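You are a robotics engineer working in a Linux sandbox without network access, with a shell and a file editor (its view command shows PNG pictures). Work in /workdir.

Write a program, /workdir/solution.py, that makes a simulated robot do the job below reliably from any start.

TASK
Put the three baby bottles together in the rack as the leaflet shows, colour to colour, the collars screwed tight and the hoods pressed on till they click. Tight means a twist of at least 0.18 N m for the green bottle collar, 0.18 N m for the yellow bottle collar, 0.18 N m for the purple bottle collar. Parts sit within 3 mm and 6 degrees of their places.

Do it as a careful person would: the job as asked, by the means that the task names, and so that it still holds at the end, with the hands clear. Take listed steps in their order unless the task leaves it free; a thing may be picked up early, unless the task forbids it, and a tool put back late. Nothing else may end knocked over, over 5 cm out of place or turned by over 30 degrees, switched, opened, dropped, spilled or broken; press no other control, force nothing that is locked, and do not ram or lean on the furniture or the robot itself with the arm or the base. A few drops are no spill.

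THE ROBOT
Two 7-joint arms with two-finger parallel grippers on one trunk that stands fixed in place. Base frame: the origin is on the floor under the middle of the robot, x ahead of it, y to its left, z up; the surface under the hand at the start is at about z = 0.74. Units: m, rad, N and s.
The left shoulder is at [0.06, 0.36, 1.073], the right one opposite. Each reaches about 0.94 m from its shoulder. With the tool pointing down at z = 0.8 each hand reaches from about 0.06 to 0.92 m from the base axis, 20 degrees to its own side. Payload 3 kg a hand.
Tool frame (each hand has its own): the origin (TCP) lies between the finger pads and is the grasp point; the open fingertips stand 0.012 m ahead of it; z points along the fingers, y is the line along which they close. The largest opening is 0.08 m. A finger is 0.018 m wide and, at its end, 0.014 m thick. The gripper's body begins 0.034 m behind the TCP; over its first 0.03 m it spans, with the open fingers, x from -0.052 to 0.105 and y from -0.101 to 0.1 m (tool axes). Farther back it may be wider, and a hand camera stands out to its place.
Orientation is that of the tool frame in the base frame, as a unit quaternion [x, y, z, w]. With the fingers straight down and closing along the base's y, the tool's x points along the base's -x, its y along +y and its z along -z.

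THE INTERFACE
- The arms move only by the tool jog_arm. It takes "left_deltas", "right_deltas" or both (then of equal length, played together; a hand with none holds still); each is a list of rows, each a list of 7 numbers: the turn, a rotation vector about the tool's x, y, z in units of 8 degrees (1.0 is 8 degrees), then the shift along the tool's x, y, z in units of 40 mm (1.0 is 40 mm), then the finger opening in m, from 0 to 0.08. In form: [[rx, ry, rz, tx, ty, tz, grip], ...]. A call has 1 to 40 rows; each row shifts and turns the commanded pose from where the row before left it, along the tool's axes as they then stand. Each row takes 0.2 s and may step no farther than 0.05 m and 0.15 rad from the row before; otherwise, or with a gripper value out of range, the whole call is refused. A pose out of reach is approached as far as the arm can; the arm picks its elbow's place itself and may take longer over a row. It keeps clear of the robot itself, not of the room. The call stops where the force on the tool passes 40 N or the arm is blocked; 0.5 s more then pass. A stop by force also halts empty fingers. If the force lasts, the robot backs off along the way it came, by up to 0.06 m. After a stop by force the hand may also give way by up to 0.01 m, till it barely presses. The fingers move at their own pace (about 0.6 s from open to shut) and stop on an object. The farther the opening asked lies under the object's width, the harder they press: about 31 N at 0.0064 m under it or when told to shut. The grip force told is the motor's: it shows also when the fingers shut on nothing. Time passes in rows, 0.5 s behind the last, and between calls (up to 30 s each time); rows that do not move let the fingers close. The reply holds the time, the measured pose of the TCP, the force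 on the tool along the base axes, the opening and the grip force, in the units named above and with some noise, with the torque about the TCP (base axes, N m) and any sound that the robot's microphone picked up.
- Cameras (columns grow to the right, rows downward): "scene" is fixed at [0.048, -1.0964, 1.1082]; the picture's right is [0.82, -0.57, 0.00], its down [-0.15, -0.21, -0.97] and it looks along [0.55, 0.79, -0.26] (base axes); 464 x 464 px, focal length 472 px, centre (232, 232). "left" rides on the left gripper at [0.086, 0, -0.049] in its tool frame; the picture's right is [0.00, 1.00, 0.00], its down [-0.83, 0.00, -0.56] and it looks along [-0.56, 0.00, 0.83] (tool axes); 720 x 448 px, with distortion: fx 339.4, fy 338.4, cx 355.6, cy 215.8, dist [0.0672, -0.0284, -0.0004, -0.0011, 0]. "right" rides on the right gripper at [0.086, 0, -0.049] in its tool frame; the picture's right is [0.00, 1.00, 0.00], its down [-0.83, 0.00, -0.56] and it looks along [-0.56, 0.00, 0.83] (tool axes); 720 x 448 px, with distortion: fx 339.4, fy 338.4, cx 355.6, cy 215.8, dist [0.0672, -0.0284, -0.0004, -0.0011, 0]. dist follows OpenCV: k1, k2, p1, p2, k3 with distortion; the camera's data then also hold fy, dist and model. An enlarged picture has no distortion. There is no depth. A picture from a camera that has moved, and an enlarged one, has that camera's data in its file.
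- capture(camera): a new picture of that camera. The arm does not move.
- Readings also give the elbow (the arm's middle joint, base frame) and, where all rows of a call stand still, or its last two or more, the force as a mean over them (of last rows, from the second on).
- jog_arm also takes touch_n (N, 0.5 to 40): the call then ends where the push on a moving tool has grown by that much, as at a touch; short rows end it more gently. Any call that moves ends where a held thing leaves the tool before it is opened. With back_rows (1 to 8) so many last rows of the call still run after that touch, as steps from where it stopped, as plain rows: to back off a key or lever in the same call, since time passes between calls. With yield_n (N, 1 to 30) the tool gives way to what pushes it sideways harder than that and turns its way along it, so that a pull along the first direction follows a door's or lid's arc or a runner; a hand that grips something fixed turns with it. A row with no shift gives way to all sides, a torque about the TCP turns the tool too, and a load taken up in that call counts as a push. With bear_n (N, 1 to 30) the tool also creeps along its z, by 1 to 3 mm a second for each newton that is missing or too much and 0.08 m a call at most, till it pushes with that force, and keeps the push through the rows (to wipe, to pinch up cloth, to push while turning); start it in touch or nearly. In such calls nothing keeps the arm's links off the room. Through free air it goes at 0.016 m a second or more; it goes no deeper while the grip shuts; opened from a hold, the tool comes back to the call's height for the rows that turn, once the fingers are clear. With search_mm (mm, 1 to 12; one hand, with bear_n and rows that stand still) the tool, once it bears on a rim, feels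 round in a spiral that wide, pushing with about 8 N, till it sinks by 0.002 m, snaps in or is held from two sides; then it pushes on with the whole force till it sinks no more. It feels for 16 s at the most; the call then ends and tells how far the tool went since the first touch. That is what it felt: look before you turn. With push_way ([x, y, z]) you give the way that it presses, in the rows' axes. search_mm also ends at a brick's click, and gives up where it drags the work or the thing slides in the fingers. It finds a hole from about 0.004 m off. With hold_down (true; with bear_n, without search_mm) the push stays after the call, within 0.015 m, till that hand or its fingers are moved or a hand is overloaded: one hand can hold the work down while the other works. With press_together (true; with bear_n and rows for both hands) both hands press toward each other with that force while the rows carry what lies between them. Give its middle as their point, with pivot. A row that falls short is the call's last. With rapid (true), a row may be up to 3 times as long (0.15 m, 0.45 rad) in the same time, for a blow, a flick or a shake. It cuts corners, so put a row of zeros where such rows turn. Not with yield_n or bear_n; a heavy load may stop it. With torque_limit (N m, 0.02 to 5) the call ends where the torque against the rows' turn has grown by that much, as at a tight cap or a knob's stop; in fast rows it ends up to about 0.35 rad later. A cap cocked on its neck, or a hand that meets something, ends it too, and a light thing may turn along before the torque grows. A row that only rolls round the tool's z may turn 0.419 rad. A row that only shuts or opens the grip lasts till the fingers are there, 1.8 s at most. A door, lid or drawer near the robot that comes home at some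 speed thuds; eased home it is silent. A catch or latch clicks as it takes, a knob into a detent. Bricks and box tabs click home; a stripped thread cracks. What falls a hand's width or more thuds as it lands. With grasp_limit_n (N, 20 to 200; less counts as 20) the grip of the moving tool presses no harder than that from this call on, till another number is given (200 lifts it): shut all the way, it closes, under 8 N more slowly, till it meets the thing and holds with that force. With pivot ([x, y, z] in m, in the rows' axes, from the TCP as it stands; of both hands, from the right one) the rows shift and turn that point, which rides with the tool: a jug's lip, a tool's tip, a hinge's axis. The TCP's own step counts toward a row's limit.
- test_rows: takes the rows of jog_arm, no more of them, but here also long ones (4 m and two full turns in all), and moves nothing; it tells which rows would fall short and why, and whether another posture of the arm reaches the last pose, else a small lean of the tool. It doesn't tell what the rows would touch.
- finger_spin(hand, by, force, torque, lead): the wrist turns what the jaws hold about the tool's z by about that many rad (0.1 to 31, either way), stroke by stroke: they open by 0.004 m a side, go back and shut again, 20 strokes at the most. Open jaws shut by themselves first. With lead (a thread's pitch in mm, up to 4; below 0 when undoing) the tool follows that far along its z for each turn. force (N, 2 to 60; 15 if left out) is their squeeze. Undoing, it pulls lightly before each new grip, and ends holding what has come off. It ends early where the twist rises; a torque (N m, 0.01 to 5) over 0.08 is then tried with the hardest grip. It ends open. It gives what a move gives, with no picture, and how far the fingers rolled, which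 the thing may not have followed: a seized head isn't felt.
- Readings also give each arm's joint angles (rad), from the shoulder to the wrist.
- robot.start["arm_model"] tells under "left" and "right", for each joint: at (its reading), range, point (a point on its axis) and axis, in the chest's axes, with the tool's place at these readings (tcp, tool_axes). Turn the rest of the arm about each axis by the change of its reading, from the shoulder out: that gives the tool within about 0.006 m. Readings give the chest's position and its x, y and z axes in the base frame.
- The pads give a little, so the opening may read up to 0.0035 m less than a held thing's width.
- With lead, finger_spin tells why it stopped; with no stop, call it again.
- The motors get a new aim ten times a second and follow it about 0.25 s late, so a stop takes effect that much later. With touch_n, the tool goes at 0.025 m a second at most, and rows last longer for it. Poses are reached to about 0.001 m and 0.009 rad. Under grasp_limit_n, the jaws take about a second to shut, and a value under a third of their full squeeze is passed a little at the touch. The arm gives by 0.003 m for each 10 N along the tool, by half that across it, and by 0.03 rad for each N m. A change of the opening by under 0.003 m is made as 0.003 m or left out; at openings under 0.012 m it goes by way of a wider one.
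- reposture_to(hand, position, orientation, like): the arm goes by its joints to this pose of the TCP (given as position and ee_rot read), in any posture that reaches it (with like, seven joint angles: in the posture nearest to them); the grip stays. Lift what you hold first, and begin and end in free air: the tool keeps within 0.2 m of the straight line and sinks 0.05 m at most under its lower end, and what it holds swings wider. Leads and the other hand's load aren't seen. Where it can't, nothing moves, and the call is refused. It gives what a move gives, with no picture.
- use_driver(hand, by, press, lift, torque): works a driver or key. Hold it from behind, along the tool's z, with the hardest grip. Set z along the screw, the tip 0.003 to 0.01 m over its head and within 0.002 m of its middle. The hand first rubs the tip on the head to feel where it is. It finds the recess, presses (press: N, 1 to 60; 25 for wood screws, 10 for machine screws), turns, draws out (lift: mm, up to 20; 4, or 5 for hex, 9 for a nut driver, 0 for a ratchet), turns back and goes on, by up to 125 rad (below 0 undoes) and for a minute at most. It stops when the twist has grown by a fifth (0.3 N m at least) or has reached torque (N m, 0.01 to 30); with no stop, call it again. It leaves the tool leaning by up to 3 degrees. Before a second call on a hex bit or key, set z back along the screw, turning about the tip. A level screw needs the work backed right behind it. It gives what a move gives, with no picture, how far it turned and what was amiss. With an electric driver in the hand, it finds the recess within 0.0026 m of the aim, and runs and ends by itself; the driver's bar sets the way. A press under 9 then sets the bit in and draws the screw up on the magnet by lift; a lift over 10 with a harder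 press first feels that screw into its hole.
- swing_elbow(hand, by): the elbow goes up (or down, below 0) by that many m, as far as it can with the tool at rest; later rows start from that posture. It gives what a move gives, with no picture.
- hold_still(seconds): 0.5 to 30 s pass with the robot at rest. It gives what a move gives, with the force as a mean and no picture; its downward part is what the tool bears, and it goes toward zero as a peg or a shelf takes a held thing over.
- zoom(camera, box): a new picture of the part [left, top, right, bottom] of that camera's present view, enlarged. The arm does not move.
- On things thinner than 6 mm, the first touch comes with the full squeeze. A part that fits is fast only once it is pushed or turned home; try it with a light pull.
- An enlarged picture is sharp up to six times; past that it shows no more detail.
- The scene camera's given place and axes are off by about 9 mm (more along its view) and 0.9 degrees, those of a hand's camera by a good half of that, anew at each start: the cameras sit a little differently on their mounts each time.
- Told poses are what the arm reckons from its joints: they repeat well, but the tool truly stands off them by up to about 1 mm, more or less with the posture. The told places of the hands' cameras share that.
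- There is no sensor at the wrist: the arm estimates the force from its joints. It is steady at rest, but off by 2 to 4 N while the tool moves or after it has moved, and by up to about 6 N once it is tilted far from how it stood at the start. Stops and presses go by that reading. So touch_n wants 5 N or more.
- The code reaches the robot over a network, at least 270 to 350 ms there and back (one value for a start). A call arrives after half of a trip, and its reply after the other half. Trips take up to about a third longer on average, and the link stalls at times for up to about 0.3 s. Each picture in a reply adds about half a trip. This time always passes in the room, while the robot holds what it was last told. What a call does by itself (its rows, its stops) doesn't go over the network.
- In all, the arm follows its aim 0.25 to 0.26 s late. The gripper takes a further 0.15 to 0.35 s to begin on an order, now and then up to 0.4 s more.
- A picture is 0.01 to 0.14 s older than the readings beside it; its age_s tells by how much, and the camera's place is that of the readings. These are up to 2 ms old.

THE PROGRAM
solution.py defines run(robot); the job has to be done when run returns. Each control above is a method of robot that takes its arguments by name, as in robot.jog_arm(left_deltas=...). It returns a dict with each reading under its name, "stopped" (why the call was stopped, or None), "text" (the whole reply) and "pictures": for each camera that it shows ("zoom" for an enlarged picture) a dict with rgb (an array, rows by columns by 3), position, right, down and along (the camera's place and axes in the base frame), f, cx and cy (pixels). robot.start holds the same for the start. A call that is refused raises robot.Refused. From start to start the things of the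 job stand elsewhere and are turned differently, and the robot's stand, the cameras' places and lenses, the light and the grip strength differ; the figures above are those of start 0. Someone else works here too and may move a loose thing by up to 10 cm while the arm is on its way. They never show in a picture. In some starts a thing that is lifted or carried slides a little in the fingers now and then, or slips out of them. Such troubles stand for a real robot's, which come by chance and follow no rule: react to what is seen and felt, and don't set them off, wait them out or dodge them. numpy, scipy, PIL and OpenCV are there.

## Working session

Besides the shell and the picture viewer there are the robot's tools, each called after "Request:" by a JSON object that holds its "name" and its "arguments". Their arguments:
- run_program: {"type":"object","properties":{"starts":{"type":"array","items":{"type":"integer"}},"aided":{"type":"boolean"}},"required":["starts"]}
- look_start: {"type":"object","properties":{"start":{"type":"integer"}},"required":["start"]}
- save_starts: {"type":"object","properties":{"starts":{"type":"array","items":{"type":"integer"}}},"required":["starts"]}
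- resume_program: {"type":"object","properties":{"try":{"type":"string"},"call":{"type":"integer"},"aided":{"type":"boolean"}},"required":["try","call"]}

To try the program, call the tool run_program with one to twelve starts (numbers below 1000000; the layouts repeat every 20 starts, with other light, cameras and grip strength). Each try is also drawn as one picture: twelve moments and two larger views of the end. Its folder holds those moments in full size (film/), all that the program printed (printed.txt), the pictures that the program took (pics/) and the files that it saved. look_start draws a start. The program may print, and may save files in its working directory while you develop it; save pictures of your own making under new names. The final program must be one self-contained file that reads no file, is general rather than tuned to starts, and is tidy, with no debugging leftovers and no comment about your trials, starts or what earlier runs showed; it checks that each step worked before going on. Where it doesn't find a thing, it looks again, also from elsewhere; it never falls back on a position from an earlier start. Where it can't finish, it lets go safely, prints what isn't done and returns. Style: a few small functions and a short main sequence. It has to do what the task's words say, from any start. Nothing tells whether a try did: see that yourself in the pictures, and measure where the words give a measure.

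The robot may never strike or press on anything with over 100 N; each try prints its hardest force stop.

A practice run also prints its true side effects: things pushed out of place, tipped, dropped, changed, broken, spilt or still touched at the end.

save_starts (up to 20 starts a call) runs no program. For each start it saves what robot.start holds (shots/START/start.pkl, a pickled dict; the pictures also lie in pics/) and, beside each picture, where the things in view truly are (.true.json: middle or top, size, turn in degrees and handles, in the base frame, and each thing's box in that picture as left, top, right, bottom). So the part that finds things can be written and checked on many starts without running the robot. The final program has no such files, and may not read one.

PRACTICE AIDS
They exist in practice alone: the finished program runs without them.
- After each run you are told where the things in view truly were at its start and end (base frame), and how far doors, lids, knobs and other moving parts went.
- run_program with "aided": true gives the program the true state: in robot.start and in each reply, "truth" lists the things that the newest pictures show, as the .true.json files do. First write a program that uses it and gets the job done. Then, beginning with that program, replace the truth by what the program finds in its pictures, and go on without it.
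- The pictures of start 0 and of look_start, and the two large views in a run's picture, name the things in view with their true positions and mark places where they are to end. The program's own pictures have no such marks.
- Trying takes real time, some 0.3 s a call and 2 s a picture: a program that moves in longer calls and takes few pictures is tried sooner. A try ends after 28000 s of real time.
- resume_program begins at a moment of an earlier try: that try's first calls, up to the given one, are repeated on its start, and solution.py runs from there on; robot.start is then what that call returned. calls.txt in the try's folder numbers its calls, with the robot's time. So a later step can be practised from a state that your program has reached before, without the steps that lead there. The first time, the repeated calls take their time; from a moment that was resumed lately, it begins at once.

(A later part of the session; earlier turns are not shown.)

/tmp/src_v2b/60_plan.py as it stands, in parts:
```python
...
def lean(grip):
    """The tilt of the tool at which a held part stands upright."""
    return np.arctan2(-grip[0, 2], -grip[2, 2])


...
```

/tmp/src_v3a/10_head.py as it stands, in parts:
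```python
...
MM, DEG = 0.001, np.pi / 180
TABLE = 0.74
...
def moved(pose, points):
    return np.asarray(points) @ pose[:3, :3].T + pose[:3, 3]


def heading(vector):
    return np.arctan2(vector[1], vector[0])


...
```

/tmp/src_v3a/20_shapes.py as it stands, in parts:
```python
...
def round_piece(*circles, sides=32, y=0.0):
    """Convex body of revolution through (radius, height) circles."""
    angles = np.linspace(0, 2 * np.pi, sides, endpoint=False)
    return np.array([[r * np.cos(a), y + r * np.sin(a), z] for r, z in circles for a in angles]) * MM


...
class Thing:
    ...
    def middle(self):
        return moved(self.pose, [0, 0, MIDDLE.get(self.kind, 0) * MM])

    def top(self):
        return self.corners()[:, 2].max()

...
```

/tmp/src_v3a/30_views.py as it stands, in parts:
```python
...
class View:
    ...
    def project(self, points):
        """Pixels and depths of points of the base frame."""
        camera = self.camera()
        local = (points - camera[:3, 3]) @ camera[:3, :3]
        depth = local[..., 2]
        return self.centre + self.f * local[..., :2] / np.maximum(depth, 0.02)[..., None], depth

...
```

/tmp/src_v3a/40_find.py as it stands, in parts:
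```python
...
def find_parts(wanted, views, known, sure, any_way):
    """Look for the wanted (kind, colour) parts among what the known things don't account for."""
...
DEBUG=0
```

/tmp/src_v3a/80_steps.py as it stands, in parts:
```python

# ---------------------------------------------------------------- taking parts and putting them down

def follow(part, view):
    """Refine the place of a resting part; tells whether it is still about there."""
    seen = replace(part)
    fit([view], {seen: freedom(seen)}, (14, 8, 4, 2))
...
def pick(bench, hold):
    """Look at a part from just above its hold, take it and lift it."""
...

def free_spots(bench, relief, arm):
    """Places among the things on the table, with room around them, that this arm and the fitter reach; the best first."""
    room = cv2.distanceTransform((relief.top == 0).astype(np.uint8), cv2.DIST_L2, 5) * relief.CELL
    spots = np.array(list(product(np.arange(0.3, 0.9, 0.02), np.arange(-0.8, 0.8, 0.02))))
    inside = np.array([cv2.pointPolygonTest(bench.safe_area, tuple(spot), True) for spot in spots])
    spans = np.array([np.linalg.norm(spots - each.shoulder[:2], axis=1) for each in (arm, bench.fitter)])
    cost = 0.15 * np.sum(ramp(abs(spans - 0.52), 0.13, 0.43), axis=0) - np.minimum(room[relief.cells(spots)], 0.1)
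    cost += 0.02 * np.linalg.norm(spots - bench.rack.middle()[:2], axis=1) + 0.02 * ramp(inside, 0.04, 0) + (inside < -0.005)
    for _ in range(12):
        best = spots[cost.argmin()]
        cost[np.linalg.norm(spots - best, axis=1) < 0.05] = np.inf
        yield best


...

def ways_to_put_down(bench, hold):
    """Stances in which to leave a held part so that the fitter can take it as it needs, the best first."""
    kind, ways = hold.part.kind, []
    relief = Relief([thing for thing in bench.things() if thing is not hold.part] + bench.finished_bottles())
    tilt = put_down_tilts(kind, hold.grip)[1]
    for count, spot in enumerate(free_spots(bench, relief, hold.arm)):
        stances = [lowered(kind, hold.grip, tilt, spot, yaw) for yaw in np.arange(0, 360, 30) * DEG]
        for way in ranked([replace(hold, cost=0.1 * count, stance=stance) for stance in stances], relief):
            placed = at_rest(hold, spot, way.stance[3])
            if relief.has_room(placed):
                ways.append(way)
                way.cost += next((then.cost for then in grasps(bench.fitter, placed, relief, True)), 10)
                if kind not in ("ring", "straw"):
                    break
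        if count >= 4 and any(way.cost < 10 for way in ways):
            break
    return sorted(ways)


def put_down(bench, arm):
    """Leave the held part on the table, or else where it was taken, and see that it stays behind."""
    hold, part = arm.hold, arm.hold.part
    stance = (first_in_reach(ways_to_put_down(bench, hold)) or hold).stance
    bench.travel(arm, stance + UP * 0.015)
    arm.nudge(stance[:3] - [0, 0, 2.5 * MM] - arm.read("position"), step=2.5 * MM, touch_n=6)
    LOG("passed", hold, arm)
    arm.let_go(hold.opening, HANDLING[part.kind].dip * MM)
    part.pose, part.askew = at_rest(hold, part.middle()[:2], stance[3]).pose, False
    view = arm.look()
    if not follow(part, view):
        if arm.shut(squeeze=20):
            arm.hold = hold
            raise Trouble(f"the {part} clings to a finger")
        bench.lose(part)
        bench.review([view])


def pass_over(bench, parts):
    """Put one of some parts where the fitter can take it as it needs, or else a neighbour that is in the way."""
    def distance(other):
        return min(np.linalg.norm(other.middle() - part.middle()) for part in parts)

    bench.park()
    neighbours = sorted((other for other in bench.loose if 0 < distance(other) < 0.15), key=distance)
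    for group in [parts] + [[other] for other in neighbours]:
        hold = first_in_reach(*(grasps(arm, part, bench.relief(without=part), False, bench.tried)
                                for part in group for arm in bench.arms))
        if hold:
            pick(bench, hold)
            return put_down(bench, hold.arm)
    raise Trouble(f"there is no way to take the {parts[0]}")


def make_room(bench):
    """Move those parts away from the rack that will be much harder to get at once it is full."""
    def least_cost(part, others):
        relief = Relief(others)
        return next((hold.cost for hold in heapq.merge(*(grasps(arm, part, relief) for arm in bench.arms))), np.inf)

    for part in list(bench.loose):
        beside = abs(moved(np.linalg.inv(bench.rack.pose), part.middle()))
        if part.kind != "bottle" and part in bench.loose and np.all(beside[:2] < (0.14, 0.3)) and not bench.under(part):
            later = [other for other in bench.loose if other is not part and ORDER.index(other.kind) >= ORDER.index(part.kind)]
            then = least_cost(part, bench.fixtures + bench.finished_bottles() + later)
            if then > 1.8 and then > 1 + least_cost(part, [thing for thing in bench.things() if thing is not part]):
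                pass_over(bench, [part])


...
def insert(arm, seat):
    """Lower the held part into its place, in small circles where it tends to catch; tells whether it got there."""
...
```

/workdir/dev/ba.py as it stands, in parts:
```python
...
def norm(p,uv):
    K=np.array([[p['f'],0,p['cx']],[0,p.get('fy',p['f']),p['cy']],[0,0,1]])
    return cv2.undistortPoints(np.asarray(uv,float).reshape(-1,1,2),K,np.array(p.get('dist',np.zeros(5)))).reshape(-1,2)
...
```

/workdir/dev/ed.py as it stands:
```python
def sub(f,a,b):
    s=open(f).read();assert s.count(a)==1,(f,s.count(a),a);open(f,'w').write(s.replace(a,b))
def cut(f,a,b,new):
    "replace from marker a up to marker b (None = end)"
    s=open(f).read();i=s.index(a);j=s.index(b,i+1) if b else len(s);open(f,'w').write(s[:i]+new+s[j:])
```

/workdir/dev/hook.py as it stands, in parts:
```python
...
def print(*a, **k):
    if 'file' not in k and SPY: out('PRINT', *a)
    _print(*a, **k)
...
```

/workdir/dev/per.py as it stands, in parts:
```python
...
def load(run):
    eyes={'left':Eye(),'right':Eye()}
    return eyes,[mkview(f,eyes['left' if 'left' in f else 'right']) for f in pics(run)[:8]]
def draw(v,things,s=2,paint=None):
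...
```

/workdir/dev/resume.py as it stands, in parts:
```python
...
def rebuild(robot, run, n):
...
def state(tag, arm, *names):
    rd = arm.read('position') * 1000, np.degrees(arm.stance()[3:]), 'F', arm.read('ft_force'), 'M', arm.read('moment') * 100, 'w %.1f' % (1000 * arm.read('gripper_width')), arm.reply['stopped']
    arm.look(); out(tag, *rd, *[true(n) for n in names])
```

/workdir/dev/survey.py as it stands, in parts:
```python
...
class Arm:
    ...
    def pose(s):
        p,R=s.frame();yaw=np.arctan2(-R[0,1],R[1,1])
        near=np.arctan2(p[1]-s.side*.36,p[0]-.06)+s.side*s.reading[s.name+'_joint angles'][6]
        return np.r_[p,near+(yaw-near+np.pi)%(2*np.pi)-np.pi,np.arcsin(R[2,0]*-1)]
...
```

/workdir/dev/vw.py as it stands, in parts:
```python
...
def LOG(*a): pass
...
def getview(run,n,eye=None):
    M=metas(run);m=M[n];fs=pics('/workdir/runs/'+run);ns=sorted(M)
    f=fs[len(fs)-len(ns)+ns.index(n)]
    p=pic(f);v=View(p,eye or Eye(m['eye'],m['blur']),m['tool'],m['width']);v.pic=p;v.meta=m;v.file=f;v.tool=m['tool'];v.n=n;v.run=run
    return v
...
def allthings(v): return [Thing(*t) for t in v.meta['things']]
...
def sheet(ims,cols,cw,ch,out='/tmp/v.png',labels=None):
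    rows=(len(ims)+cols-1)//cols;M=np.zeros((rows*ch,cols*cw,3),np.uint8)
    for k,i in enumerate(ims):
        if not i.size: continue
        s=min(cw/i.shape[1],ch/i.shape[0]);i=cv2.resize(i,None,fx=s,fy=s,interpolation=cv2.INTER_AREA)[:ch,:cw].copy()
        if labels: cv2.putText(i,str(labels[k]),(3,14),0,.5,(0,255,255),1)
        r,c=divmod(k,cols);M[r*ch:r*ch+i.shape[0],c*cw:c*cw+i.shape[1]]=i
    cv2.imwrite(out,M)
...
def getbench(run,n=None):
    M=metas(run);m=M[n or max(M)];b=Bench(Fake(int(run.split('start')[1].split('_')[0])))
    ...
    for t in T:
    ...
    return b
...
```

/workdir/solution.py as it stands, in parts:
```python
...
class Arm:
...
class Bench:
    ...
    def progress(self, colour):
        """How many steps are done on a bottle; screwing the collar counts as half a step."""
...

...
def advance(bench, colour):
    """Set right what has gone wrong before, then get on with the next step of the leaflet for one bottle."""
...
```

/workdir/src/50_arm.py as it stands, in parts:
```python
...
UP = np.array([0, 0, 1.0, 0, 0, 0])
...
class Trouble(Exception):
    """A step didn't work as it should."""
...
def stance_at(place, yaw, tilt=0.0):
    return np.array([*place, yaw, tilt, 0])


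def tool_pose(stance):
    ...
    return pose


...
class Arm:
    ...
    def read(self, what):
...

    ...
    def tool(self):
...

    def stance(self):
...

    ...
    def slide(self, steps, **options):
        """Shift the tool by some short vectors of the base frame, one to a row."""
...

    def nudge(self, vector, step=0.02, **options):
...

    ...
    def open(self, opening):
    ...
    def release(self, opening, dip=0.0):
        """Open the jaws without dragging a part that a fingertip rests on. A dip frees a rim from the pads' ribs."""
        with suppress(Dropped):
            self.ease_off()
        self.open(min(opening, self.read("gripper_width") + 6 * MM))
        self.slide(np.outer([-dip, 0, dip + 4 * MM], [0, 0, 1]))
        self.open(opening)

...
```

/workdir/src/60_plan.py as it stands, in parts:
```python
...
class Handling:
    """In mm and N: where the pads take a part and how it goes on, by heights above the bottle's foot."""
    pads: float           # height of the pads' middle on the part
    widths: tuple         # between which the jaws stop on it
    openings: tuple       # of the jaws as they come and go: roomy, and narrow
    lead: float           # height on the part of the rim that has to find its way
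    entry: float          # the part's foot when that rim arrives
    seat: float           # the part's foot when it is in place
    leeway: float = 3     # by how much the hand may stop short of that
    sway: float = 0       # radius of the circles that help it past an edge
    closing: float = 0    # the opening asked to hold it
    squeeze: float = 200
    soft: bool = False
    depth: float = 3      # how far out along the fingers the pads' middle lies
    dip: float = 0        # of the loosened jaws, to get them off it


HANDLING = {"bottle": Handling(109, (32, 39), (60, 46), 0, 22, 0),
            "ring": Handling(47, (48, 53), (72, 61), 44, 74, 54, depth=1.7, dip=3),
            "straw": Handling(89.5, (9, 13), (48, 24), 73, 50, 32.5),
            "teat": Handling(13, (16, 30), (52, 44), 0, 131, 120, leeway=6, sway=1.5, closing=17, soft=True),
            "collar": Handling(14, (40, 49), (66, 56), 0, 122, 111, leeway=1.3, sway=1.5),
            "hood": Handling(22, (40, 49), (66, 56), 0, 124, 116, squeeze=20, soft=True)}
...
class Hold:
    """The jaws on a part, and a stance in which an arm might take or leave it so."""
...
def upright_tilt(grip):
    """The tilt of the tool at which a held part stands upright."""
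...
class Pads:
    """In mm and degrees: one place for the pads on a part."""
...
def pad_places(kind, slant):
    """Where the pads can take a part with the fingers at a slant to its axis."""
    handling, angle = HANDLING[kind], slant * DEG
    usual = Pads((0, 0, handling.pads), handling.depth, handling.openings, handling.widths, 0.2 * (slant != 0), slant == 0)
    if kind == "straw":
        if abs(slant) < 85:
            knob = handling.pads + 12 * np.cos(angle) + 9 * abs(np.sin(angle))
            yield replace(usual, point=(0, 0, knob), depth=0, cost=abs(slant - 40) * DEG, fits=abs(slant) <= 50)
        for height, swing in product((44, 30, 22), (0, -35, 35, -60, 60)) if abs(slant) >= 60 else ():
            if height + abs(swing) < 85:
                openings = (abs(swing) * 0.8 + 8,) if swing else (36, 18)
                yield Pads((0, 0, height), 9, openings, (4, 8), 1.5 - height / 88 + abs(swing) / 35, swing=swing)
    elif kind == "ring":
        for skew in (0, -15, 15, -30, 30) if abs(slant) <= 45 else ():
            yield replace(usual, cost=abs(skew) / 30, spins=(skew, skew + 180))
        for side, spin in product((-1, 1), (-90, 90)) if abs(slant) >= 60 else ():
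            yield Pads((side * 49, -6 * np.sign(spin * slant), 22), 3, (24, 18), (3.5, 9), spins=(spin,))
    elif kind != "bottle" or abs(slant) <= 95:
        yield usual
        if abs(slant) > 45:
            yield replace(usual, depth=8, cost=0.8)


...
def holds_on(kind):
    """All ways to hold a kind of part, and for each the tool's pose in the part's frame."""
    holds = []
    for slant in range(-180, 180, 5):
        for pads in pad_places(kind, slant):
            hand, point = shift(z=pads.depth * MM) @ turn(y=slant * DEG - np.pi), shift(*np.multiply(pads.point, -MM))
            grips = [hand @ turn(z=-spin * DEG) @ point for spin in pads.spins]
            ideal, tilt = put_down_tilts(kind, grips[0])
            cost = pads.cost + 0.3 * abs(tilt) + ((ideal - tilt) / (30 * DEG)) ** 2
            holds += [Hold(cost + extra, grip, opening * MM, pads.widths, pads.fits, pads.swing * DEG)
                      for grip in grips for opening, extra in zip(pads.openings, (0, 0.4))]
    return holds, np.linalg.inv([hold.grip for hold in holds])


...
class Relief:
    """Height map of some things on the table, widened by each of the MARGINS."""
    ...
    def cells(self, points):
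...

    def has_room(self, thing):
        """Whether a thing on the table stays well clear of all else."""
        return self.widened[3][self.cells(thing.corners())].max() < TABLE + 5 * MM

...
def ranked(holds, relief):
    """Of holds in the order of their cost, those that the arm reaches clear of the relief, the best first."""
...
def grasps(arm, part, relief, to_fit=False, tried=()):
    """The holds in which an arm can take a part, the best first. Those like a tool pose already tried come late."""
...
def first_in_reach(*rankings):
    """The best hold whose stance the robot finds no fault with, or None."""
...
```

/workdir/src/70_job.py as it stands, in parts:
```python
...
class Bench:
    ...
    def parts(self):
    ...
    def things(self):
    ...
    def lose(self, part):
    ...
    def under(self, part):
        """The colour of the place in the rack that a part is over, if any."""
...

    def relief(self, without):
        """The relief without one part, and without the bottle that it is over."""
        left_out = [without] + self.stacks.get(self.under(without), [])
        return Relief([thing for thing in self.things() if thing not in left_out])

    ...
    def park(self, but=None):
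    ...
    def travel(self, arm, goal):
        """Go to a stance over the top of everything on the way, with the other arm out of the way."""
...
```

```bash
cd /workdir && python - <<'E'
import sys;sys.path.insert(0,'dev')
from ed import *
f='src/50_arm.py'
sub(f,'''        self.slide(np.outer([-dip, 0, dip + 4 * MM], [0, 0, 1]))''','''        self.slide(np.outer([dip, 0, -dip - 4 * MM], self.tool()[:3, 2]))''')
f='src/60_plan.py'
sub(f,'''    dip: float = 0        # of the loosened jaws, to get them off it
''','''    dip: float = 0        # of the loosened jaws, to get them off it
    steady: float = 30    # the lean in degrees from which it safely falls back onto its foot
''')
sub(f,'''Handling(109, (32, 39), (60, 46), 0, 22, 0),''','''Handling(109, (32, 39), (60, 46), 0, 22, 0, steady=20),''')
sub(f,'''depth=1.7, dip=3),''','''depth=1.7, dip=3, steady=12),''')
sub(f,'''((ideal - tilt) / (30 * DEG)) ** 2''','''((ideal - tilt) / (HANDLING[kind].steady * DEG)) ** 2''')
sub(f,'''if abs(slant) >= 60 else ():
            yield Pads((side * 49, -6 * np.sign(spin * slant), 22), 3, (24, 18), (3.5, 9), spins=(spin,))''','''if abs(slant) >= 55 else ():
            yield Pads((side * 49, -6 * np.sign(spin * slant), 21), 3, (18, 14), (3.5, 9), spins=(spin,))''')
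E
grep -n "PRINT\|FAULT" runs/040_start126/log.txt | head -8 | cut -c1-200; grep -n "PRINT\|FAULT" runs/040_start128/log.txt | head -8| cut -c1-200
cat > /tmp/t.py <<'E'
exec(open('/workdir/dev/vw.py').read())
np.set_printoptions(precision=1,suppress=True)
for run,n,kind in (('040_start126',528,'straw'),('040_start128',312,'ring')):
    b=getbench(run,n)
    for p in b.loose:
        if p.kind==kind:
            print(run,p,p.middle()*1000,p.askew,np.degrees(p.lean()),np.degrees(heading(p.pose[:3,0])),b.rack.pose[:3,3])
            near=[o for o in b.loose if 0<np.linalg.norm(o.middle()-p.middle())<.15];print([(str(o),round(np.linalg.norm(o.middle()-p.middle()),3)) for o in near])
            for rel in (b.relief(without=p),Relief([t for t in b.things() if t not in b.loose])):
              for a in b.arms:
                h=next(grasps(a,p,rel),None); print('  ',a.name,h and (round(h.cost,2),h.stance[:3]*1000,np.degrees(h.stance[3:]),h.opening,np.degrees(upright_tilt(h.grip))))
E
python /tmp/t.py
```

```text
27:[122 254s] FAULT purple bottle left [574.3 215.6 921.8]
28:[123 256s] PRINT Trouble: the purple bottle left the fingers
30:[135 285s] PRINT Trouble: the purple bottle isn't where it was
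63:[251 504s] FAULT purple ring left [528.4 324.8 812.8]
64:[252 506s] PRINT Trouble: the purple ring left the fingers
88:[317 625s] FAULT blue straw right [ 544.6 -244.6  903.8]
89:[318 627s] PRINT Trouble: the blue straw left the fingers
149:[531 1035s] PRINT Trouble: the right arm fell short
47:[181 364s] FAULT yellow ring left [555.3 138.  810. ]
48:[182 367s] PRINT Trouble: the yellow ring left the fingers
59:[225 442s] FAULT purple ring right [ 642.8 -163.8  934.7]
60:[226 444s] PRINT Trouble: the purple ring left the fingers
62:[238 470s] PRINT Trouble: the beige teat isn't where it was
85:[315 607s] PRINT Trouble: the right arm fell short
87:[318 610s] PRINT Trouble: the right arm fell short
89:[321 614s] PRINT Trouble: the right arm fell short
040_start126 blue straw [ 514.5 -265.9  766.8] True 104.95833144914931 12.795769016223742 [ 0.6 -0.1  0.7]
[('beige teat', np.float64(0.023)), ('yellow hood', np.float64(0.128))]
   left None
   right None
   left None
   right None
040_start128 purple ring [ 615.2 -106.4  765. ] False 1.2074182697257333e-06 94.67732052931686 [ 0.7 -0.2  0.7]
[('yellow collar', np.float64(0.138))]
   left (np.float64(2.91), array([ 610.8, -155.9,  762.7]), array([-175.3,  -55. ,    0. ]), 0.018000000000000002, np.float64(-54.99999999999997))
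   right (np.float64(5.87), array([602.8, -58.3, 762.7]), array([184.7, -55. ,   0. ]), 0.018000000000000002, np.float64(-54.99999999999997))
   left (np.float64(2.31), array([602.8, -58.3, 762.7]), array([-175.3,  -55. ,    0. ]), 0.018000000000000002, np.float64(-54.99999999999997))
   right (np.float64(5.04), array([602.8, -58.3, 762.7]), array([184.7, -55. ,   0. ]), 0.018000000000000002, np.float64(-54.99999999999997))
```

```bash
cd /workdir && python - <<'E'
import pickle
M=pickle.load(open('runs/040_start126/views.pkl','rb'));print([k for k in M if 315<k<360])
M=pickle.load(open('runs/040_start131/views.pkl','rb'));print(len(M),max(M))
E
python dev/vw.py 040_start126 324 -f -a 2>&1 | tail -1; grep -n "PRINT\|FAULT" runs/040_start131/log.txt | cut -c1-130 | sed -n 1,24p
```

```text
[322, 324, 326, 331, 344, 347, 352, 356]
310 1293
103:[373 721s] FAULT beige teat right [ 504.9 -206.   888.9]
104:[374 723s] PRINT Trouble: the beige teat left the fingers
109:[393 760s] PRINT Trouble: the beige teat left the fingers
122:[490 983s] PRINT Trouble: the beige teat left the fingers
130:[593 1222s] PRINT Trouble: no teat for the yellow bottle is to be seen
131:[631 1322s] PRINT Trouble: no teat for the yellow bottle is to be seen
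132:[669 1422s] PRINT Trouble: no teat for the yellow bottle is to be seen
133:[707 1520s] PRINT Trouble: no teat for the yellow bottle is to be seen
134:[745 1621s] PRINT Trouble: no teat for the yellow bottle is to be seen
135:[783 1722s] PRINT Trouble: no teat for the yellow bottle is to be seen
136:[821 1818s] PRINT Trouble: no teat for the yellow bottle is to be seen
137:[859 1920s] PRINT Trouble: no teat for the yellow bottle is to be seen
138:[899 2022s] PRINT Trouble: no teat for the yellow bottle is to be seen
164:[1066 2295s] FAULT purple collar right [ 591.2 -275.5  944.8]
165:[1067 2297s] PRINT Trouble: the purple collar left the fingers
179:[1126 2417s] PRINT Trouble: the purple collar doesn't sit in its place
210:[1294 2694s] PRINT Not done: the yellow bottle, from its teat on
```

View /tmp/v.png

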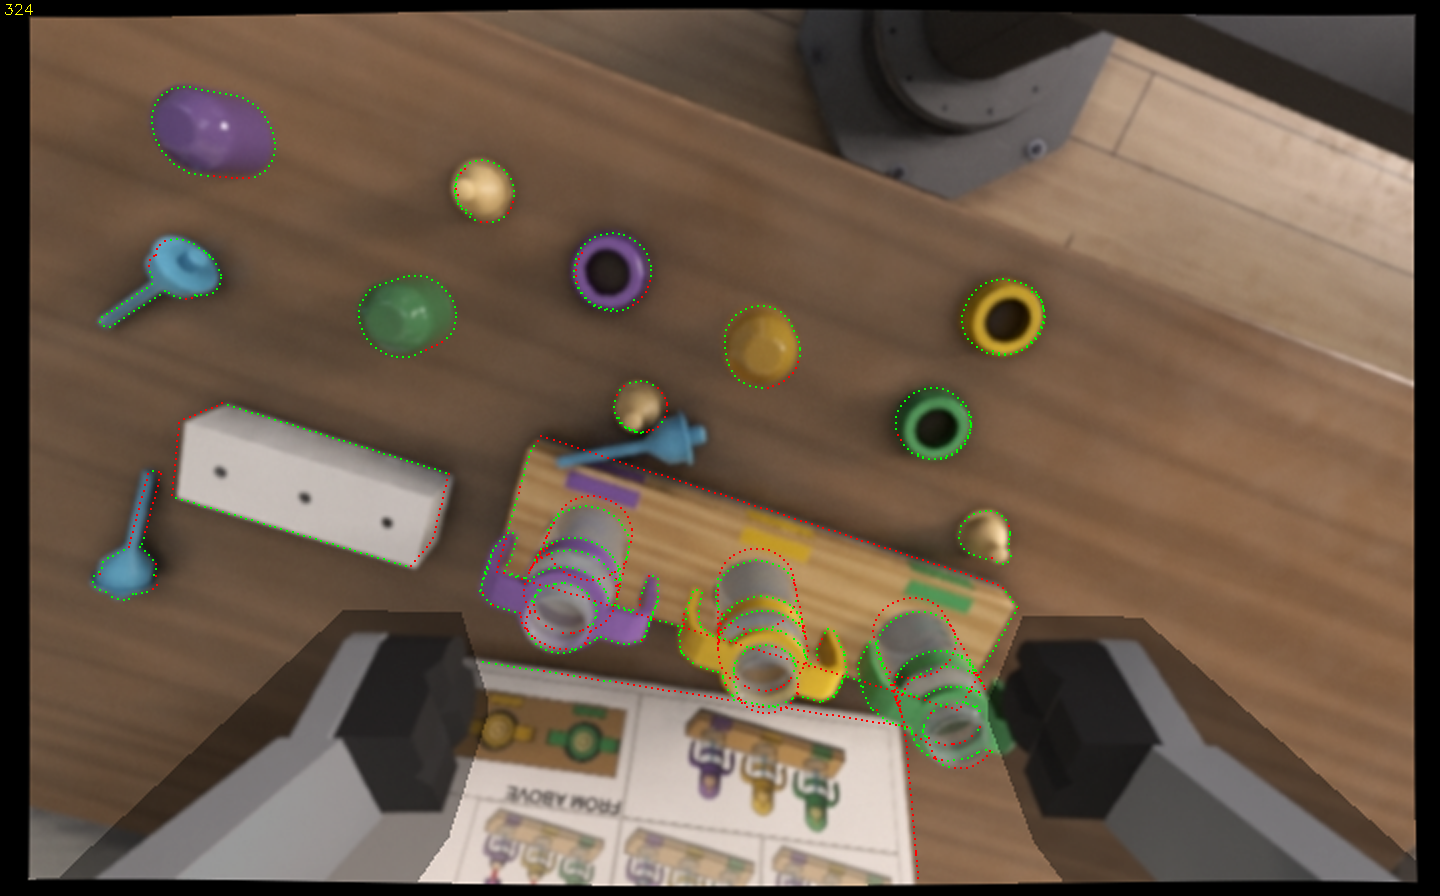

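```bash
cd /workdir && sed -n 103,131p runs/040_start131/log.txt | cut -c1-190; python - <<'E'
import pickle
M=pickle.load(open('runs/040_start131/views.pkl','rb'));print([k for k in M if 374<k<420],[k for k in M if 490<k<540])
E
```

```text
[373 721s] FAULT beige teat right [ 504.9 -206.   888.9]
[374 723s] PRINT Trouble: the beige teat left the fingers
[385 747s] follow beige teat [373.8  73.6 759. ] sup 0.92 seen 0.99 pic 385 err [-0.2 -0.4  0. ] tilt 0.0/0
[390 756s] picked beige teat  right [374.3  73.3 755.6] [52.2  0.  -0.3] slant 0 open 52 cost 0.8 w 21.3
[391 757s]   STOP stopped in row 2 (right hand): the held thing left the tool [] {} [0.3745, 0.0733, 0.7643] [0.4, 0.4, -1.7] 0.0213
[393 760s]   STOP stopped in row 9 (right hand): the held thing left the tool ['heard: thud'] {} [0.5583, -0.1149, 0.9167] [-1.8, 0.5, -1.5] 0.0199
[393 760s] PRINT Trouble: the beige teat left the fingers
[438 876s] follow beige teat [ 517.  -218.8  751. ] sup 1.00 seen 0.99 pic 438 err [0.  0.2 0. ] tilt 109.5/109
[443 885s] picked beige teat  right [ 511.3 -219.2  756.3] [ 4.8  0.3 -0.1] slant 110 open 52 cost 8.6 w 23.8
[447 894s] passed beige teat  right [420.3 -67.9 762.1] [89.8 31.6 -0.5] slant 110 open 52 cost 8.6 w 23.4
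[452 901s] follow beige teat [420.  -52.7 759. ] sup 0.14 seen 0.99 pic 452 err [-1.  -5.7  8. ] tilt 0.0/109
[464 931s] follow beige teat [421.4 -48.1 749.7] sup 0.67 seen 0.99 pic 464 err [ 0.4 -1.1 -1.3] tilt 109.6/109
[469 939s] picked beige teat ASKEW left [420.9 -49.8 760.4] [-89.9  29.7   2. ] slant -80 open 52 cost 2.6 w 21.3
[473 951s]   STOP stopped in row 8 (left hand): touch [] {'touch_n': 6} [0.484, 0.1279, 0.7648] [0.2, 2.0, -2.1] 0.0217
[473 951s] passed beige teat ASKEW left [484.  127.9 764.8] [ 59.7 -54.9  -0. ] slant -80 open 52 cost 2.6 w 21.7
[478 958s] follow beige teat [482.  123.9 759. ] sup 0.76 seen 0.99 pic 478 err [-1.  -1.1 -0. ] tilt 0.0/0
[482 969s] follow beige teat [483.1 125.4 759. ] sup 0.88 seen 0.99 pic 482 err [ 0.1  0.4 -0. ] tilt 0.0/0
[487 978s] picked beige teat  right [482.8 125.6 756.4] [52.8  0.  -0. ] slant 0 open 52 cost 0.6 w 22.0
[488 979s]   STOP stopped in row 3 (right hand): the held thing left the tool [] {} [0.483, 0.1252, 0.773] [-0.2, -0.3, -1.1] 0.0178
[490 983s] PRINT Trouble: the beige teat left the fingers
[534 1091s] follow beige teat [484.  126.1 759. ] sup 0.98 seen 0.99 pic 534 err [-0.   0.1  0. ] tilt 0.0/0
[539 1101s]   STOP stopped in row 1 (right hand): the held thing left the tool [] {'grasp_limit_n': 20} [0.4834, 0.1266, 0.7563] [-0.8, -1.3, 0.7] 0.0178
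[540 1102s] picked beige teat  right [483.4 126.6 756.3] [-29.7   0.1   0. ] slant 0 open 52 cost 1.5 w 21.7
[544 1108s] aim blue straw off [-0. -0.  0.] sup 1.00 seen 0.71 pic 544 err [-0.6  0.3  0. ] tilt 0.0/0 | load err [ 0.3 -0.7  0.2] tilt 0.3/0
[547 1112s] entry [ 0.5 -0.6 -4.2] F [-0.5 -0.7 -0.6]
[548 1121s] depth [0.6 0.5 2. ] F [-1.8 -0.4  8. ]
[554 1128s] inspect beige teat off [-0.9 -0.2  0. ] sup 0.97 seen 0.99 pic 554 err [ 0.6  0.  -0. ] tilt 0.0/0
[593 1222s] PRINT Trouble: no teat for the yellow bottle is to be seen
[631 1322s] PRINT Trouble: no teat for the yellow bottle is to be seen
[378, 380, 382, 385, 397, 399, 401, 403, 405, 407, 411, 413, 415, 417, 419] [494, 496, 498, 500, 502, 504, 508, 510, 512, 514, 516, 518, 521, 523, 525, 527, 529, 531, 534]
```

```bash
cd /workdir && cat > /tmp/t.py <<'E'
exec(open('/workdir/dev/vw.py').read())
np.set_printoptions(precision=1,suppress=True)
run='040_start131';P=np.array([.514,-.078,.751]);ims=[];L=[]
for n in (397,399,401,403,405,407):
    v=getview(run,n);q=v.project(P)[0].astype(int)
    if not(30<q[0]<690 and 30<q[1]<420): print(n,'out',q);continue
    im=draw(v,allthings(v),4)
    ims.append(im[max(0,q[1]*4-200):q[1]*4+200,max(0,q[0]*4-200):q[0]*4+200]);L.append(n)
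    m=(v.paint['beige']*v.open*255).astype('u1');m=cv2.resize(m,None,fx=4,fy=4,interpolation=0)
    ims.append(cv2.cvtColor(m[max(0,q[1]*4-200):q[1]*4+200,max(0,q[0]*4-200):q[0]*4+200],cv2.COLOR_GRAY2BGR));L.append(n)
sheet(ims,4,360,360,labels=L)
V=[getview(run,n) for n in (397,399,401)];b=getbench(run,397);DEBUG=1
print(find_parts([('teat','beige')],V,b.things(),.72,True))
E
python /tmp/t.py
```

```text
[]
```

View /tmp/v.png

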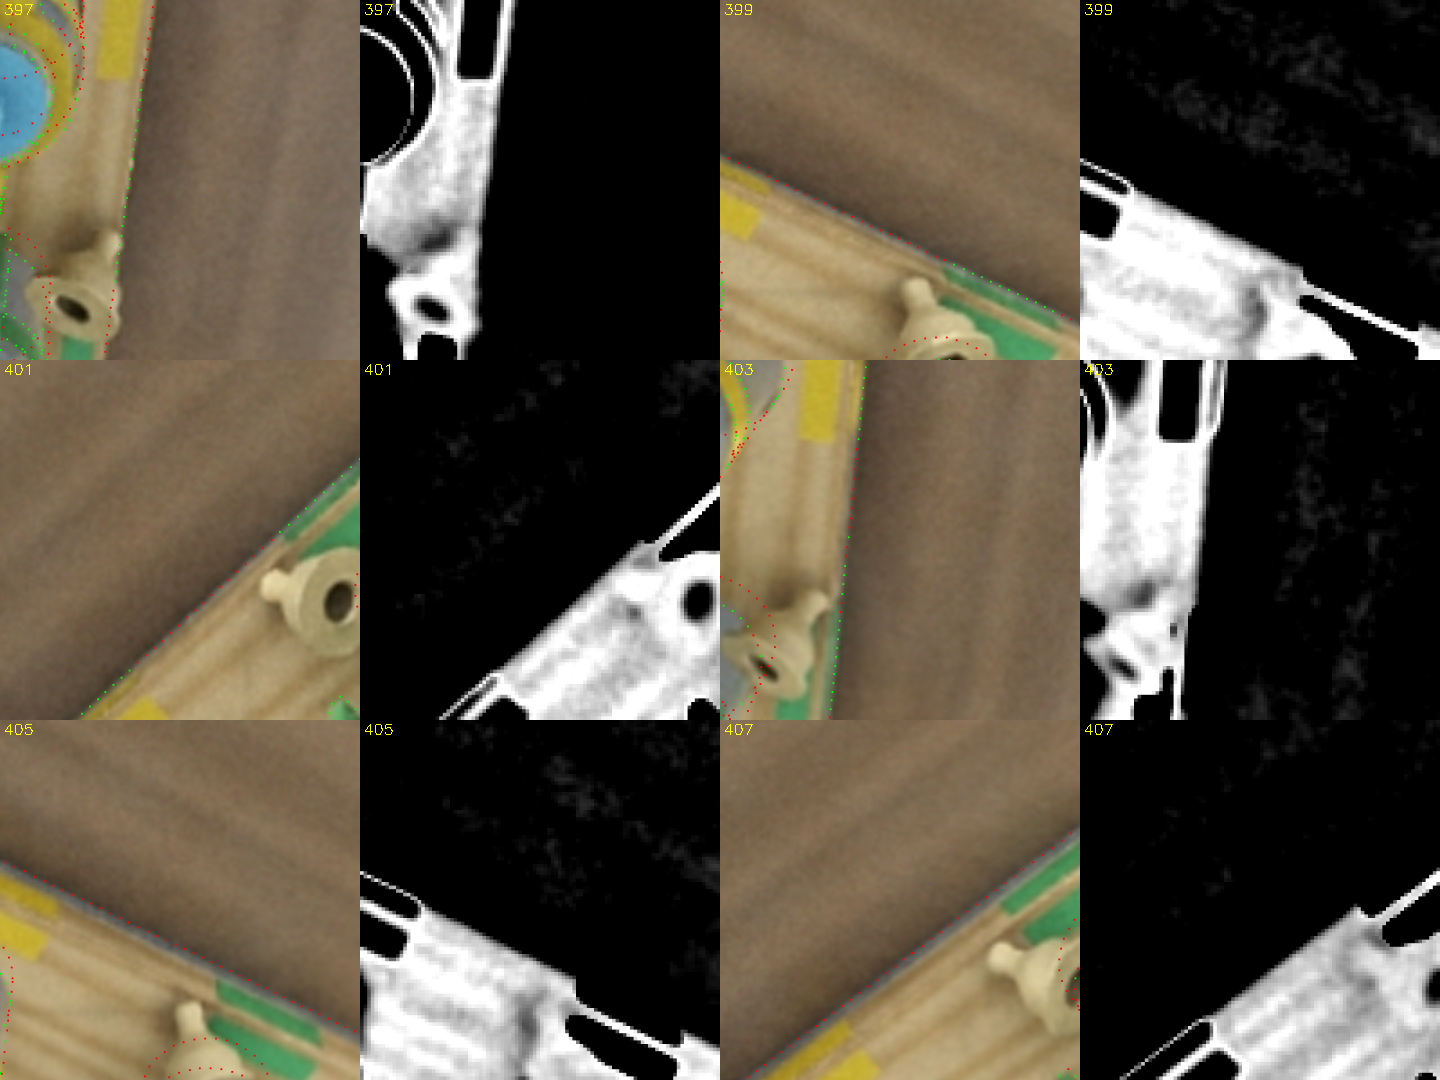

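```bash
cd /workdir && python - <<'E'
import sys;sys.path.insert(0,'dev')
from ed import *
f='src/60_plan.py'
sub(f,'''    def has_room(self, thing):''','''    def room(self, points):
        """How far points are from the nearest thing, as seen from above."""
        return cv2.distanceTransform(np.uint8(self.top == 0), cv2.DIST_L2, 5)[self.cells(points)] * self.CELL

    def has_room(self, thing):''')
f='src/80_steps.py'
sub(f,'''def free_spots(bench, relief, arm):''','''def free_spots(bench, relief, arm, shun):''')
sub(f,'''    room = cv2.distanceTransform((relief.top == 0).astype(np.uint8), cv2.DIST_L2, 5) * relief.CELL
''','')
sub(f,'''np.minimum(room[relief.cells(spots)], 0.1)
''','''np.minimum(relief.room(spots), 0.1)
    cost += 0.5 * sum(np.linalg.norm(spots - part.middle()[:2], axis=1) < NEARBY + 0.02 for part in shun)
''')
sub(f,'''def ways_to_put_down(bench, hold):''','''def ways_to_put_down(bench, hold, shun):''')
sub(f,'''free_spots(bench, relief, hold.arm)):''','''free_spots(bench, relief, hold.arm, shun)):''')
sub(f,'''def put_down(bench, arm):
    """Leave the held part on the table, or else where it was taken, and see that it stays behind."""''','''def put_down(bench, arm, shun=()):
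    """Leave the held part on the table, away from some others, or else where it was taken; see that it stays behind."""''')
sub(f,'''ways_to_put_down(bench, hold)) or hold)''','''ways_to_put_down(bench, hold, shun)) or hold)''')
cut(f,'def pass_over(','def make_room(','''def drag_clear(bench, part):
    """Draw a part that no hold fits towards free space, under the shut fingertips."""
    relief, pulls = bench.relief(without=part), round_piece((60, 0))
    spot = np.array([*moved(part.pose, [0, 0, HANDLING[part.kind].pads * MM])[:2], part.top()])
    stances = [stance_at(spot, yaw * DEG, tilt * DEG) for tilt in (0, 20, -20, 40, -40) for yaw in range(0, 360, 15)]
    for stance in stances:
        stance[:3] -= 0.012 * tool_pose(stance)[:3, 2]
    way = first_in_reach(*(ranked([Hold(abs(stance[4]), None, 0, (), False, arm=arm, stance=stance) for stance in stances], relief)
                           for arm in bench.arms))
    if not way:
        raise Trouble(f"there is no way to get at the {part}")
    way.arm.opening = 0
    bench.travel(way.arm, way.stance + UP * 0.02)
    bench.lose(part)
    way.arm.nudge([0, 0, TABLE + 0.025 - way.arm.read("position")[2]], step=2.5 * MM, touch_n=6)
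    LOG("drag", str(part), way.arm.read("position") * 1000, np.degrees(way.stance[3:]), way.arm.read("ft_force"))
    way.arm.nudge(pulls[relief.room(spot + pulls).argmax()], step=5 * MM, touch_n=15)
    way.arm.nudge([0, 0, 0.03])


def pass_over(bench, parts):
    """Put one of some parts where the fitter can take it as it needs. If none can be taken, clear the way to one."""
    def holds(part, *away):
        return heapq.merge(*(grasps(arm, part, bench.relief(part, *away), False, bench.tried) for arm in bench.arms))

    bench.park()
    hold = first_in_reach(*map(holds, parts))
    if hold:
        pick(bench, hold)
        return put_down(bench, hold.arm)
    part = parts[0]
    neighbours = [other for other in bench.loose if 0 < np.linalg.norm(other.middle() - part.middle()) < NEARBY]
    hold = first_in_reach(*(holds(other) for other in neighbours if any(holds(part, other))))
    if not hold:
        return drag_clear(bench, part)
    pick(bench, hold)
    put_down(bench, hold.arm, shun=[part])


''')
sub(f,'''# ---------------------------------------------------------------- taking parts and putting them down
''','''# ---------------------------------------------------------------- taking parts and putting them down

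NEARBY = 0.15  # within which one part may keep the hand from another

''')
f='src/70_job.py'
sub(f,'''    def relief(self, without):
        """The relief without one part, and without the bottle that it is over."""
        left_out = [without] + self.stacks.get(self.under(without), [])''','''    def relief(self, without, *others):
        """The relief without one part, the bottle that it is over, and any others."""
        left_out = [without, *others] + self.stacks.get(self.under(without), [])''')
E
cat > /tmp/t.py <<'E'
exec(open('/workdir/dev/vw.py').read())
np.set_printoptions(precision=1,suppress=True)
b=getbench('040_start126',331)
for p in b.loose: print(p,p.middle()*1000,p.askew)
E
python /tmp/t.py; sed -n 88,96p runs/040_start126/log.txt | cut -c1-200
```

```text
beige teat [ 493.1 -269.6  759. ] False
beige teat [502.1  -1.2 759. ] False
green collar [435.9 -76.  750. ] False
purple collar [ 411.1 -313.   750. ] False
yellow hood [ 422.7 -207.8  764. ] False
yellow collar [354.5 -64.6 750. ] False
beige teat [ 391.  -403.8  759. ] False
blue straw [ 703.7 -584.9  751.3] False
green hood [ 478.9 -427.4  764. ] False
blue straw [ 520.1 -588.8  751. ] False
purple hood [ 410.8 -555.8  764. ] False
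blue straw [ 514.5 -265.9  766.8] True
[317 625s] FAULT blue straw right [ 544.6 -244.6  903.8]
[318 627s] PRINT Trouble: the blue straw left the fingers
[331 657s] follow blue straw [ 702.9 -585.8  752.4] sup 1.00 seen 0.91 pic 331 err [-0.1  0.2  0.4] tilt 81.0/80
[335 664s] picked blue straw  right [ 754.4 -586.3  760.1] [ -0.6 -10.6   0.2] slant 70 open 48 cost 1.0 w 11.0
[339 675s]   STOP stopped in row 8 (right hand): touch [] {'touch_n': 6} [0.4918, 0.1598, 0.76] [1.1, -1.9, 1.1] 0.011
[339 675s] passed blue straw  right [491.8 159.8 760. ] [ 0.2 -9.8  0.2] slant 70 open 48 cost 1.0 w 11.0
[344 682s] follow blue straw [440.  159.7 752.6] sup 1.00 seen 0.84 pic 344 err [-1.   0.7  0.6] tilt 81.0/80
[347 685s] follow blue straw [439.9 160.1 752.5] sup 0.95 seen 0.99 pic 347 err [-1.1  1.1  0.5] tilt 80.8/80
[351 692s] picked blue straw  right [493.9 160.5 761.1] [ -0.1 -35.9  -0.3] slant 45 open 48 cost 1.1 w 11.0
```

```bash
cd /workdir && python - <<'E'
import sys;sys.path.insert(0,'dev')
from ed import *
f='src/80_steps.py'
sub(f,'''    hold = first_in_reach(*(holds(other) for other in neighbours if any(holds(part, other))))
    if not hold:
''','''    blocking = [other for other in neighbours if any(holds(part, other))] or neighbours
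    hold = any(holds(part, *neighbours)) and first_in_reach(*map(holds, blocking))
    if not hold:
''')
E
cat > /tmp/x.py <<'E'
def _run(robot):
    b = rebuild(robot, '040_start126', 528)
    for k in range(7):
        try: advance(b, 'purple')
        except Trouble as t: print('Trouble', t)
        if b.progress('purple') > 2: break
    b.park()
E
cat src/*.py dev/hook.py dev/resume.py /tmp/x.py > solution.py
```

```text
(no output)
```

Request:
{"name": "resume_program", "arguments": {"try": "040_start126", "call": 528, "aided": true}}

```text
start 126: the program ran to its end; ended at 1287 s after 91 calls; force stops 0; side effects: none; picture: runs/044_start126/film.png
truly, at the start (base frame, m): green banded baby bottle middle [0.72, 0.154, 0.799], turned -92.0 degrees; green handle ring middle [0.606, 0.189, 0.765], turned -140.0 degrees; vent straw middle [0.601, -0.637, 0.752], turned -8.0 degrees; bottle teat middle [0.502, -0.003, 0.759], turned 92.0 degrees; yellow banded baby bottle middle [0.797, 0.197, 0.799], turned 96.0 degrees; yellow handle ring middle [0.461, 0.225, 0.765], turned 72.0 degrees; vent straw middle [0.703, -0.586, 0.752], turned 91.0 degrees; bottle teat middle [0.391, -0.405, 0.759], turned -153.0 degrees; purple banded baby bottle middle [0.646, 0.301, 0.799], turned -140.0 degrees; purple handle ring middle [0.539, 0.37, 0.765], turned 95.0 degrees; vent straw middle [0.52, -0.589, 0.752], turned -135.0 degrees; bottle teat middle [0.493, -0.27, 0.759], turned 95.0 degrees; green bottle collar middle [0.436, -0.077, 0.75], turned 42.0 degrees; green bottle hood middle [0.479, -0.428, 0.764], turned 180.0 degrees; yellow bottle collar middle [0.355, -0.066, 0.75], turned 177.0 degrees; yellow bottle hood middle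 [0.422, -0.209, 0.764], turned 163.0 degrees
truly, at the end (base frame, m): green banded baby bottle middle [0.59, -0.024, 0.807], turned -114.0 degrees; green handle ring middle [0.59, -0.023, 0.827], turned -90.0 degrees; vent straw middle [0.515, -0.267, 0.764], turned 31.0 degrees; bottle teat middle [0.502, -0.003, 0.759], turned 92.0 degrees; yellow banded baby bottle middle [0.59, -0.149, 0.807], turned 75.0 degrees; yellow handle ring middle [0.59, -0.149, 0.827], turned 91.0 degrees; vent straw middle [0.59, -0.024, 0.83], turned 101.0 degrees; bottle teat middle [0.391, -0.405, 0.759], turned -153.0 degrees; purple banded baby bottle middle [0.59, -0.274, 0.807], turned 28.0 degrees; purple handle ring middle [0.591, -0.274, 0.827], turned -90.0 degrees; vent straw middle [0.59, -0.149, 0.83], turned 49.0 degrees; bottle teat middle [0.493, -0.27, 0.759], turned 95.0 degrees; green bottle collar middle [0.436, -0.077, 0.75], turned 42.0 degrees; green bottle hood middle [0.479, -0.428, 0.764], turned 180.0 degrees; yellow bottle collar middle [0.355, -0.066, 0.75], turned 177.0 degrees; yellow bottle hood middle [0.419, -0.179, 0.764], turned 45.0 degrees
```

```bash
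cd /workdir && cut -c1-220 runs/044_start126/log.txt
```

```text
[3 1034s]   SHORT right goal [ 419.1 -189.6 1120. ] [90.1 20.  -0.2] at [ 417.9 -188.7  911.5] [90.  20.2 -1. ] [-0.401, 0.291, 0.649, 2.253, -2.836, -0.579, 1.539] clock: 1034.2 | left_position: [0.3615, 0.5809, 1.1182]
[3 1034s] unwind right [-0.4  0.3  0.6  2.3 -2.8 -0.6  1.5] [ 417.9 -188.7  911.5]
[4 1039s] unwound right [ 0.1 -0.7 -0.6  2.5 -0.4  1.3 -0.3] [ 360.  -580.3 1120. ] right_moment: [-0.01, 0.23, 0.04]
right_gripper_width: 0.0661
right_gripper_force: 0.0
right_joint angles: [0.124, -0.737, -0.625, 2.487, -0.419, 1.309, -0.253]
right_elbow: [-0.0957, -0.4278, 1.3521]
chest position: [0.0, -0.0, 1.0731]
chest axes: [[1.0, 0.0, 0.0], [0.0, 1.0, 0.0], [0.0, 0.0, 1.0]]
[8 1054s]   STOP stopped in row 14 (right hand): touch [] {'touch_n': 6} [0.4983, -0.2314, 0.7883] [1.6, -2.4, -0.4] 0.0
[8 1054s] drag blue straw [ 498.3 -231.4  788.3] [0. 0. 0.] [ 1.6 -2.4 -0.4]
[21 1090s]   STOP stopped in row 12 (right hand): touch [] {'touch_n': 6} [0.497, -0.2301, 0.7884] [2.7, 0.2, 2.6] 0.0
[21 1090s] drag blue straw [ 497.  -230.1  788.4] [0. 0. 0.] [2.7 0.2 2.6]
[34 1126s]   STOP stopped in row 11 (right hand): touch [] {'touch_n': 6} [0.4967, -0.2314, 0.7884] [2.6, -1.8, 1.3] 0.0
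[34 1126s] drag blue straw [ 496.7 -231.4  788.4] [0. 0. 0.] [ 2.6 -1.8  1.3]
[47 1163s]   STOP stopped in row 12 (right hand): touch [] {'touch_n': 6} [0.5, -0.2307, 0.7883] [3.2, -1.2, 1.9] 0.0
[47 1163s] drag blue straw [ 500.  -230.7  788.3] [0. 0. 0.] [ 3.2 -1.2  1.9]
[60 1200s]   STOP stopped in row 12 (right hand): touch [] {'touch_n': 6} [0.4978, -0.2299, 0.7878] [3.0, -0.5, 3.2] 0.0
[60 1200s] drag blue straw [ 497.8 -229.9  787.8] [15.  0.  0.] [ 3.  -0.5  3.2]
[63 1206s] unwind right [ 1.6 -0.6 -1.   2.2 -0.5  1.3  0.6] [ 485.6 -169.9 1119.9]
[64 1210s] unwound right [ 0.1 -0.7 -0.6  2.5 -0.4  1.3 -0.3] [ 359.7 -580.7 1120.3] t: [0.14, 0.13, 0.01]
right_gripper_width: 0.0
right_gripper_force: 0.1
right_joint angles: [0.115, -0.733, -0.618, 2.487, -0.414, 1.307, -0.26]
right_elbow: [-0.0948, -0.426, 1.353]
chest position: [-0.0001, -0.0, 1.0731]
chest axes: [[1.0, -0.0001, 0.0001], [0.0001, 1.0, 0.0], [-0.0001, 0.0, 1.0]]
[75 1242s]   STOP stopped in row 12 (right hand): touch [] {'touch_n': 6} [0.497, -0.2302, 0.7883] [2.7, -0.6, 1.4] 0.0008
[75 1242s] drag blue straw [ 497.  -230.2  788.3] [0. 0. 0.] [ 2.7 -0.6  1.4]
[88 1279s]   STOP stopped in row 12 (right hand): touch [] {'touch_n': 6} [0.4998, -0.2314, 0.7882] [2.5, 0.8, 1.1] 0.0
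[88 1279s] drag blue straw [ 499.8 -231.4  788.2] [0. 0. 0.] [2.5 0.8 1.1]
[91 1287s] end real 230 cpu 21
```

```bash
cd /workdir && cat > /tmp/x.py <<'E'
def _run(robot):
    b = rebuild(robot, '040_start126', 528)
    _n = Arm.nudge
    def nudge(a, v, *x, **k):
        r = _n(a, v, *x, **k); state('nudge %s' % (np.array(v) * 1000), a, 'straw'); return r
    Arm.nudge = nudge
    for k in range(1):
        try: advance(b, 'purple')
        except Trouble as t: print('Trouble', t)
    b.park()
E
cat src/*.py dev/hook.py dev/resume.py /tmp/x.py > solution.py
```

```text
(no output)
```

Request:
{"name": "resume_program", "arguments": {"try": "040_start126", "call": 528, "aided": true}}

```text
start 126: the program ran to its end; ended at 1063 s after 14 calls; force stops 0; side effects: none; picture: runs/045_start126/film.png
truly, at the start (base frame, m): green banded baby bottle middle [0.72, 0.154, 0.799], turned -92.0 degrees; green handle ring middle [0.606, 0.189, 0.765], turned -140.0 degrees; vent straw middle [0.601, -0.637, 0.752], turned -8.0 degrees; bottle teat middle [0.502, -0.003, 0.759], turned 92.0 degrees; yellow banded baby bottle middle [0.797, 0.197, 0.799], turned 96.0 degrees; yellow handle ring middle [0.461, 0.225, 0.765], turned 72.0 degrees; vent straw middle [0.703, -0.586, 0.752], turned 91.0 degrees; bottle teat middle [0.391, -0.405, 0.759], turned -153.0 degrees; purple banded baby bottle middle [0.646, 0.301, 0.799], turned -140.0 degrees; purple handle ring middle [0.539, 0.37, 0.765], turned 95.0 degrees; vent straw middle [0.52, -0.589, 0.752], turned -135.0 degrees; bottle teat middle [0.493, -0.27, 0.759], turned 95.0 degrees; green bottle collar middle [0.436, -0.077, 0.75], turned 42.0 degrees; green bottle hood middle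 [0.479, -0.428, 0.764], turned 180.0 degrees; yellow bottle collar middle [0.355, -0.066, 0.75], turned 177.0 degrees; yellow bottle hood middle [0.422, -0.209, 0.764], turned 163.0 degrees
truly, at the end (base frame, m): green banded baby bottle middle [0.59, -0.024, 0.807], turned -114.0 degrees; green handle ring middle [0.59, -0.023, 0.827], turned -90.0 degrees; vent straw middle [0.515, -0.266, 0.765], turned 34.0 degrees; bottle teat middle [0.502, -0.003, 0.759], turned 92.0 degrees; yellow banded baby bottle middle [0.59, -0.149, 0.807], turned 75.0 degrees; yellow handle ring middle [0.59, -0.149, 0.827], turned 91.0 degrees; vent straw middle [0.59, -0.024, 0.83], turned 101.0 degrees; bottle teat middle [0.391, -0.405, 0.759], turned -153.0 degrees; purple banded baby bottle middle [0.59, -0.274, 0.807], turned 28.0 degrees; purple handle ring middle [0.591, -0.274, 0.827], turned -90.0 degrees; vent straw middle [0.59, -0.149, 0.83], turned 49.0 degrees; bottle teat middle [0.493, -0.27, 0.759], turned 95.0 degrees; green bottle collar middle [0.436, -0.077, 0.75], turned 42.0 degrees; green bottle hood middle [0.479, -0.428, 0.764], turned 180.0 degrees; yellow bottle collar middle [0.355, -0.066, 0.75], turned 177.0 degrees; yellow bottle hood middle [0.419, -0.179, 0.764], turned 45.0 degrees
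```

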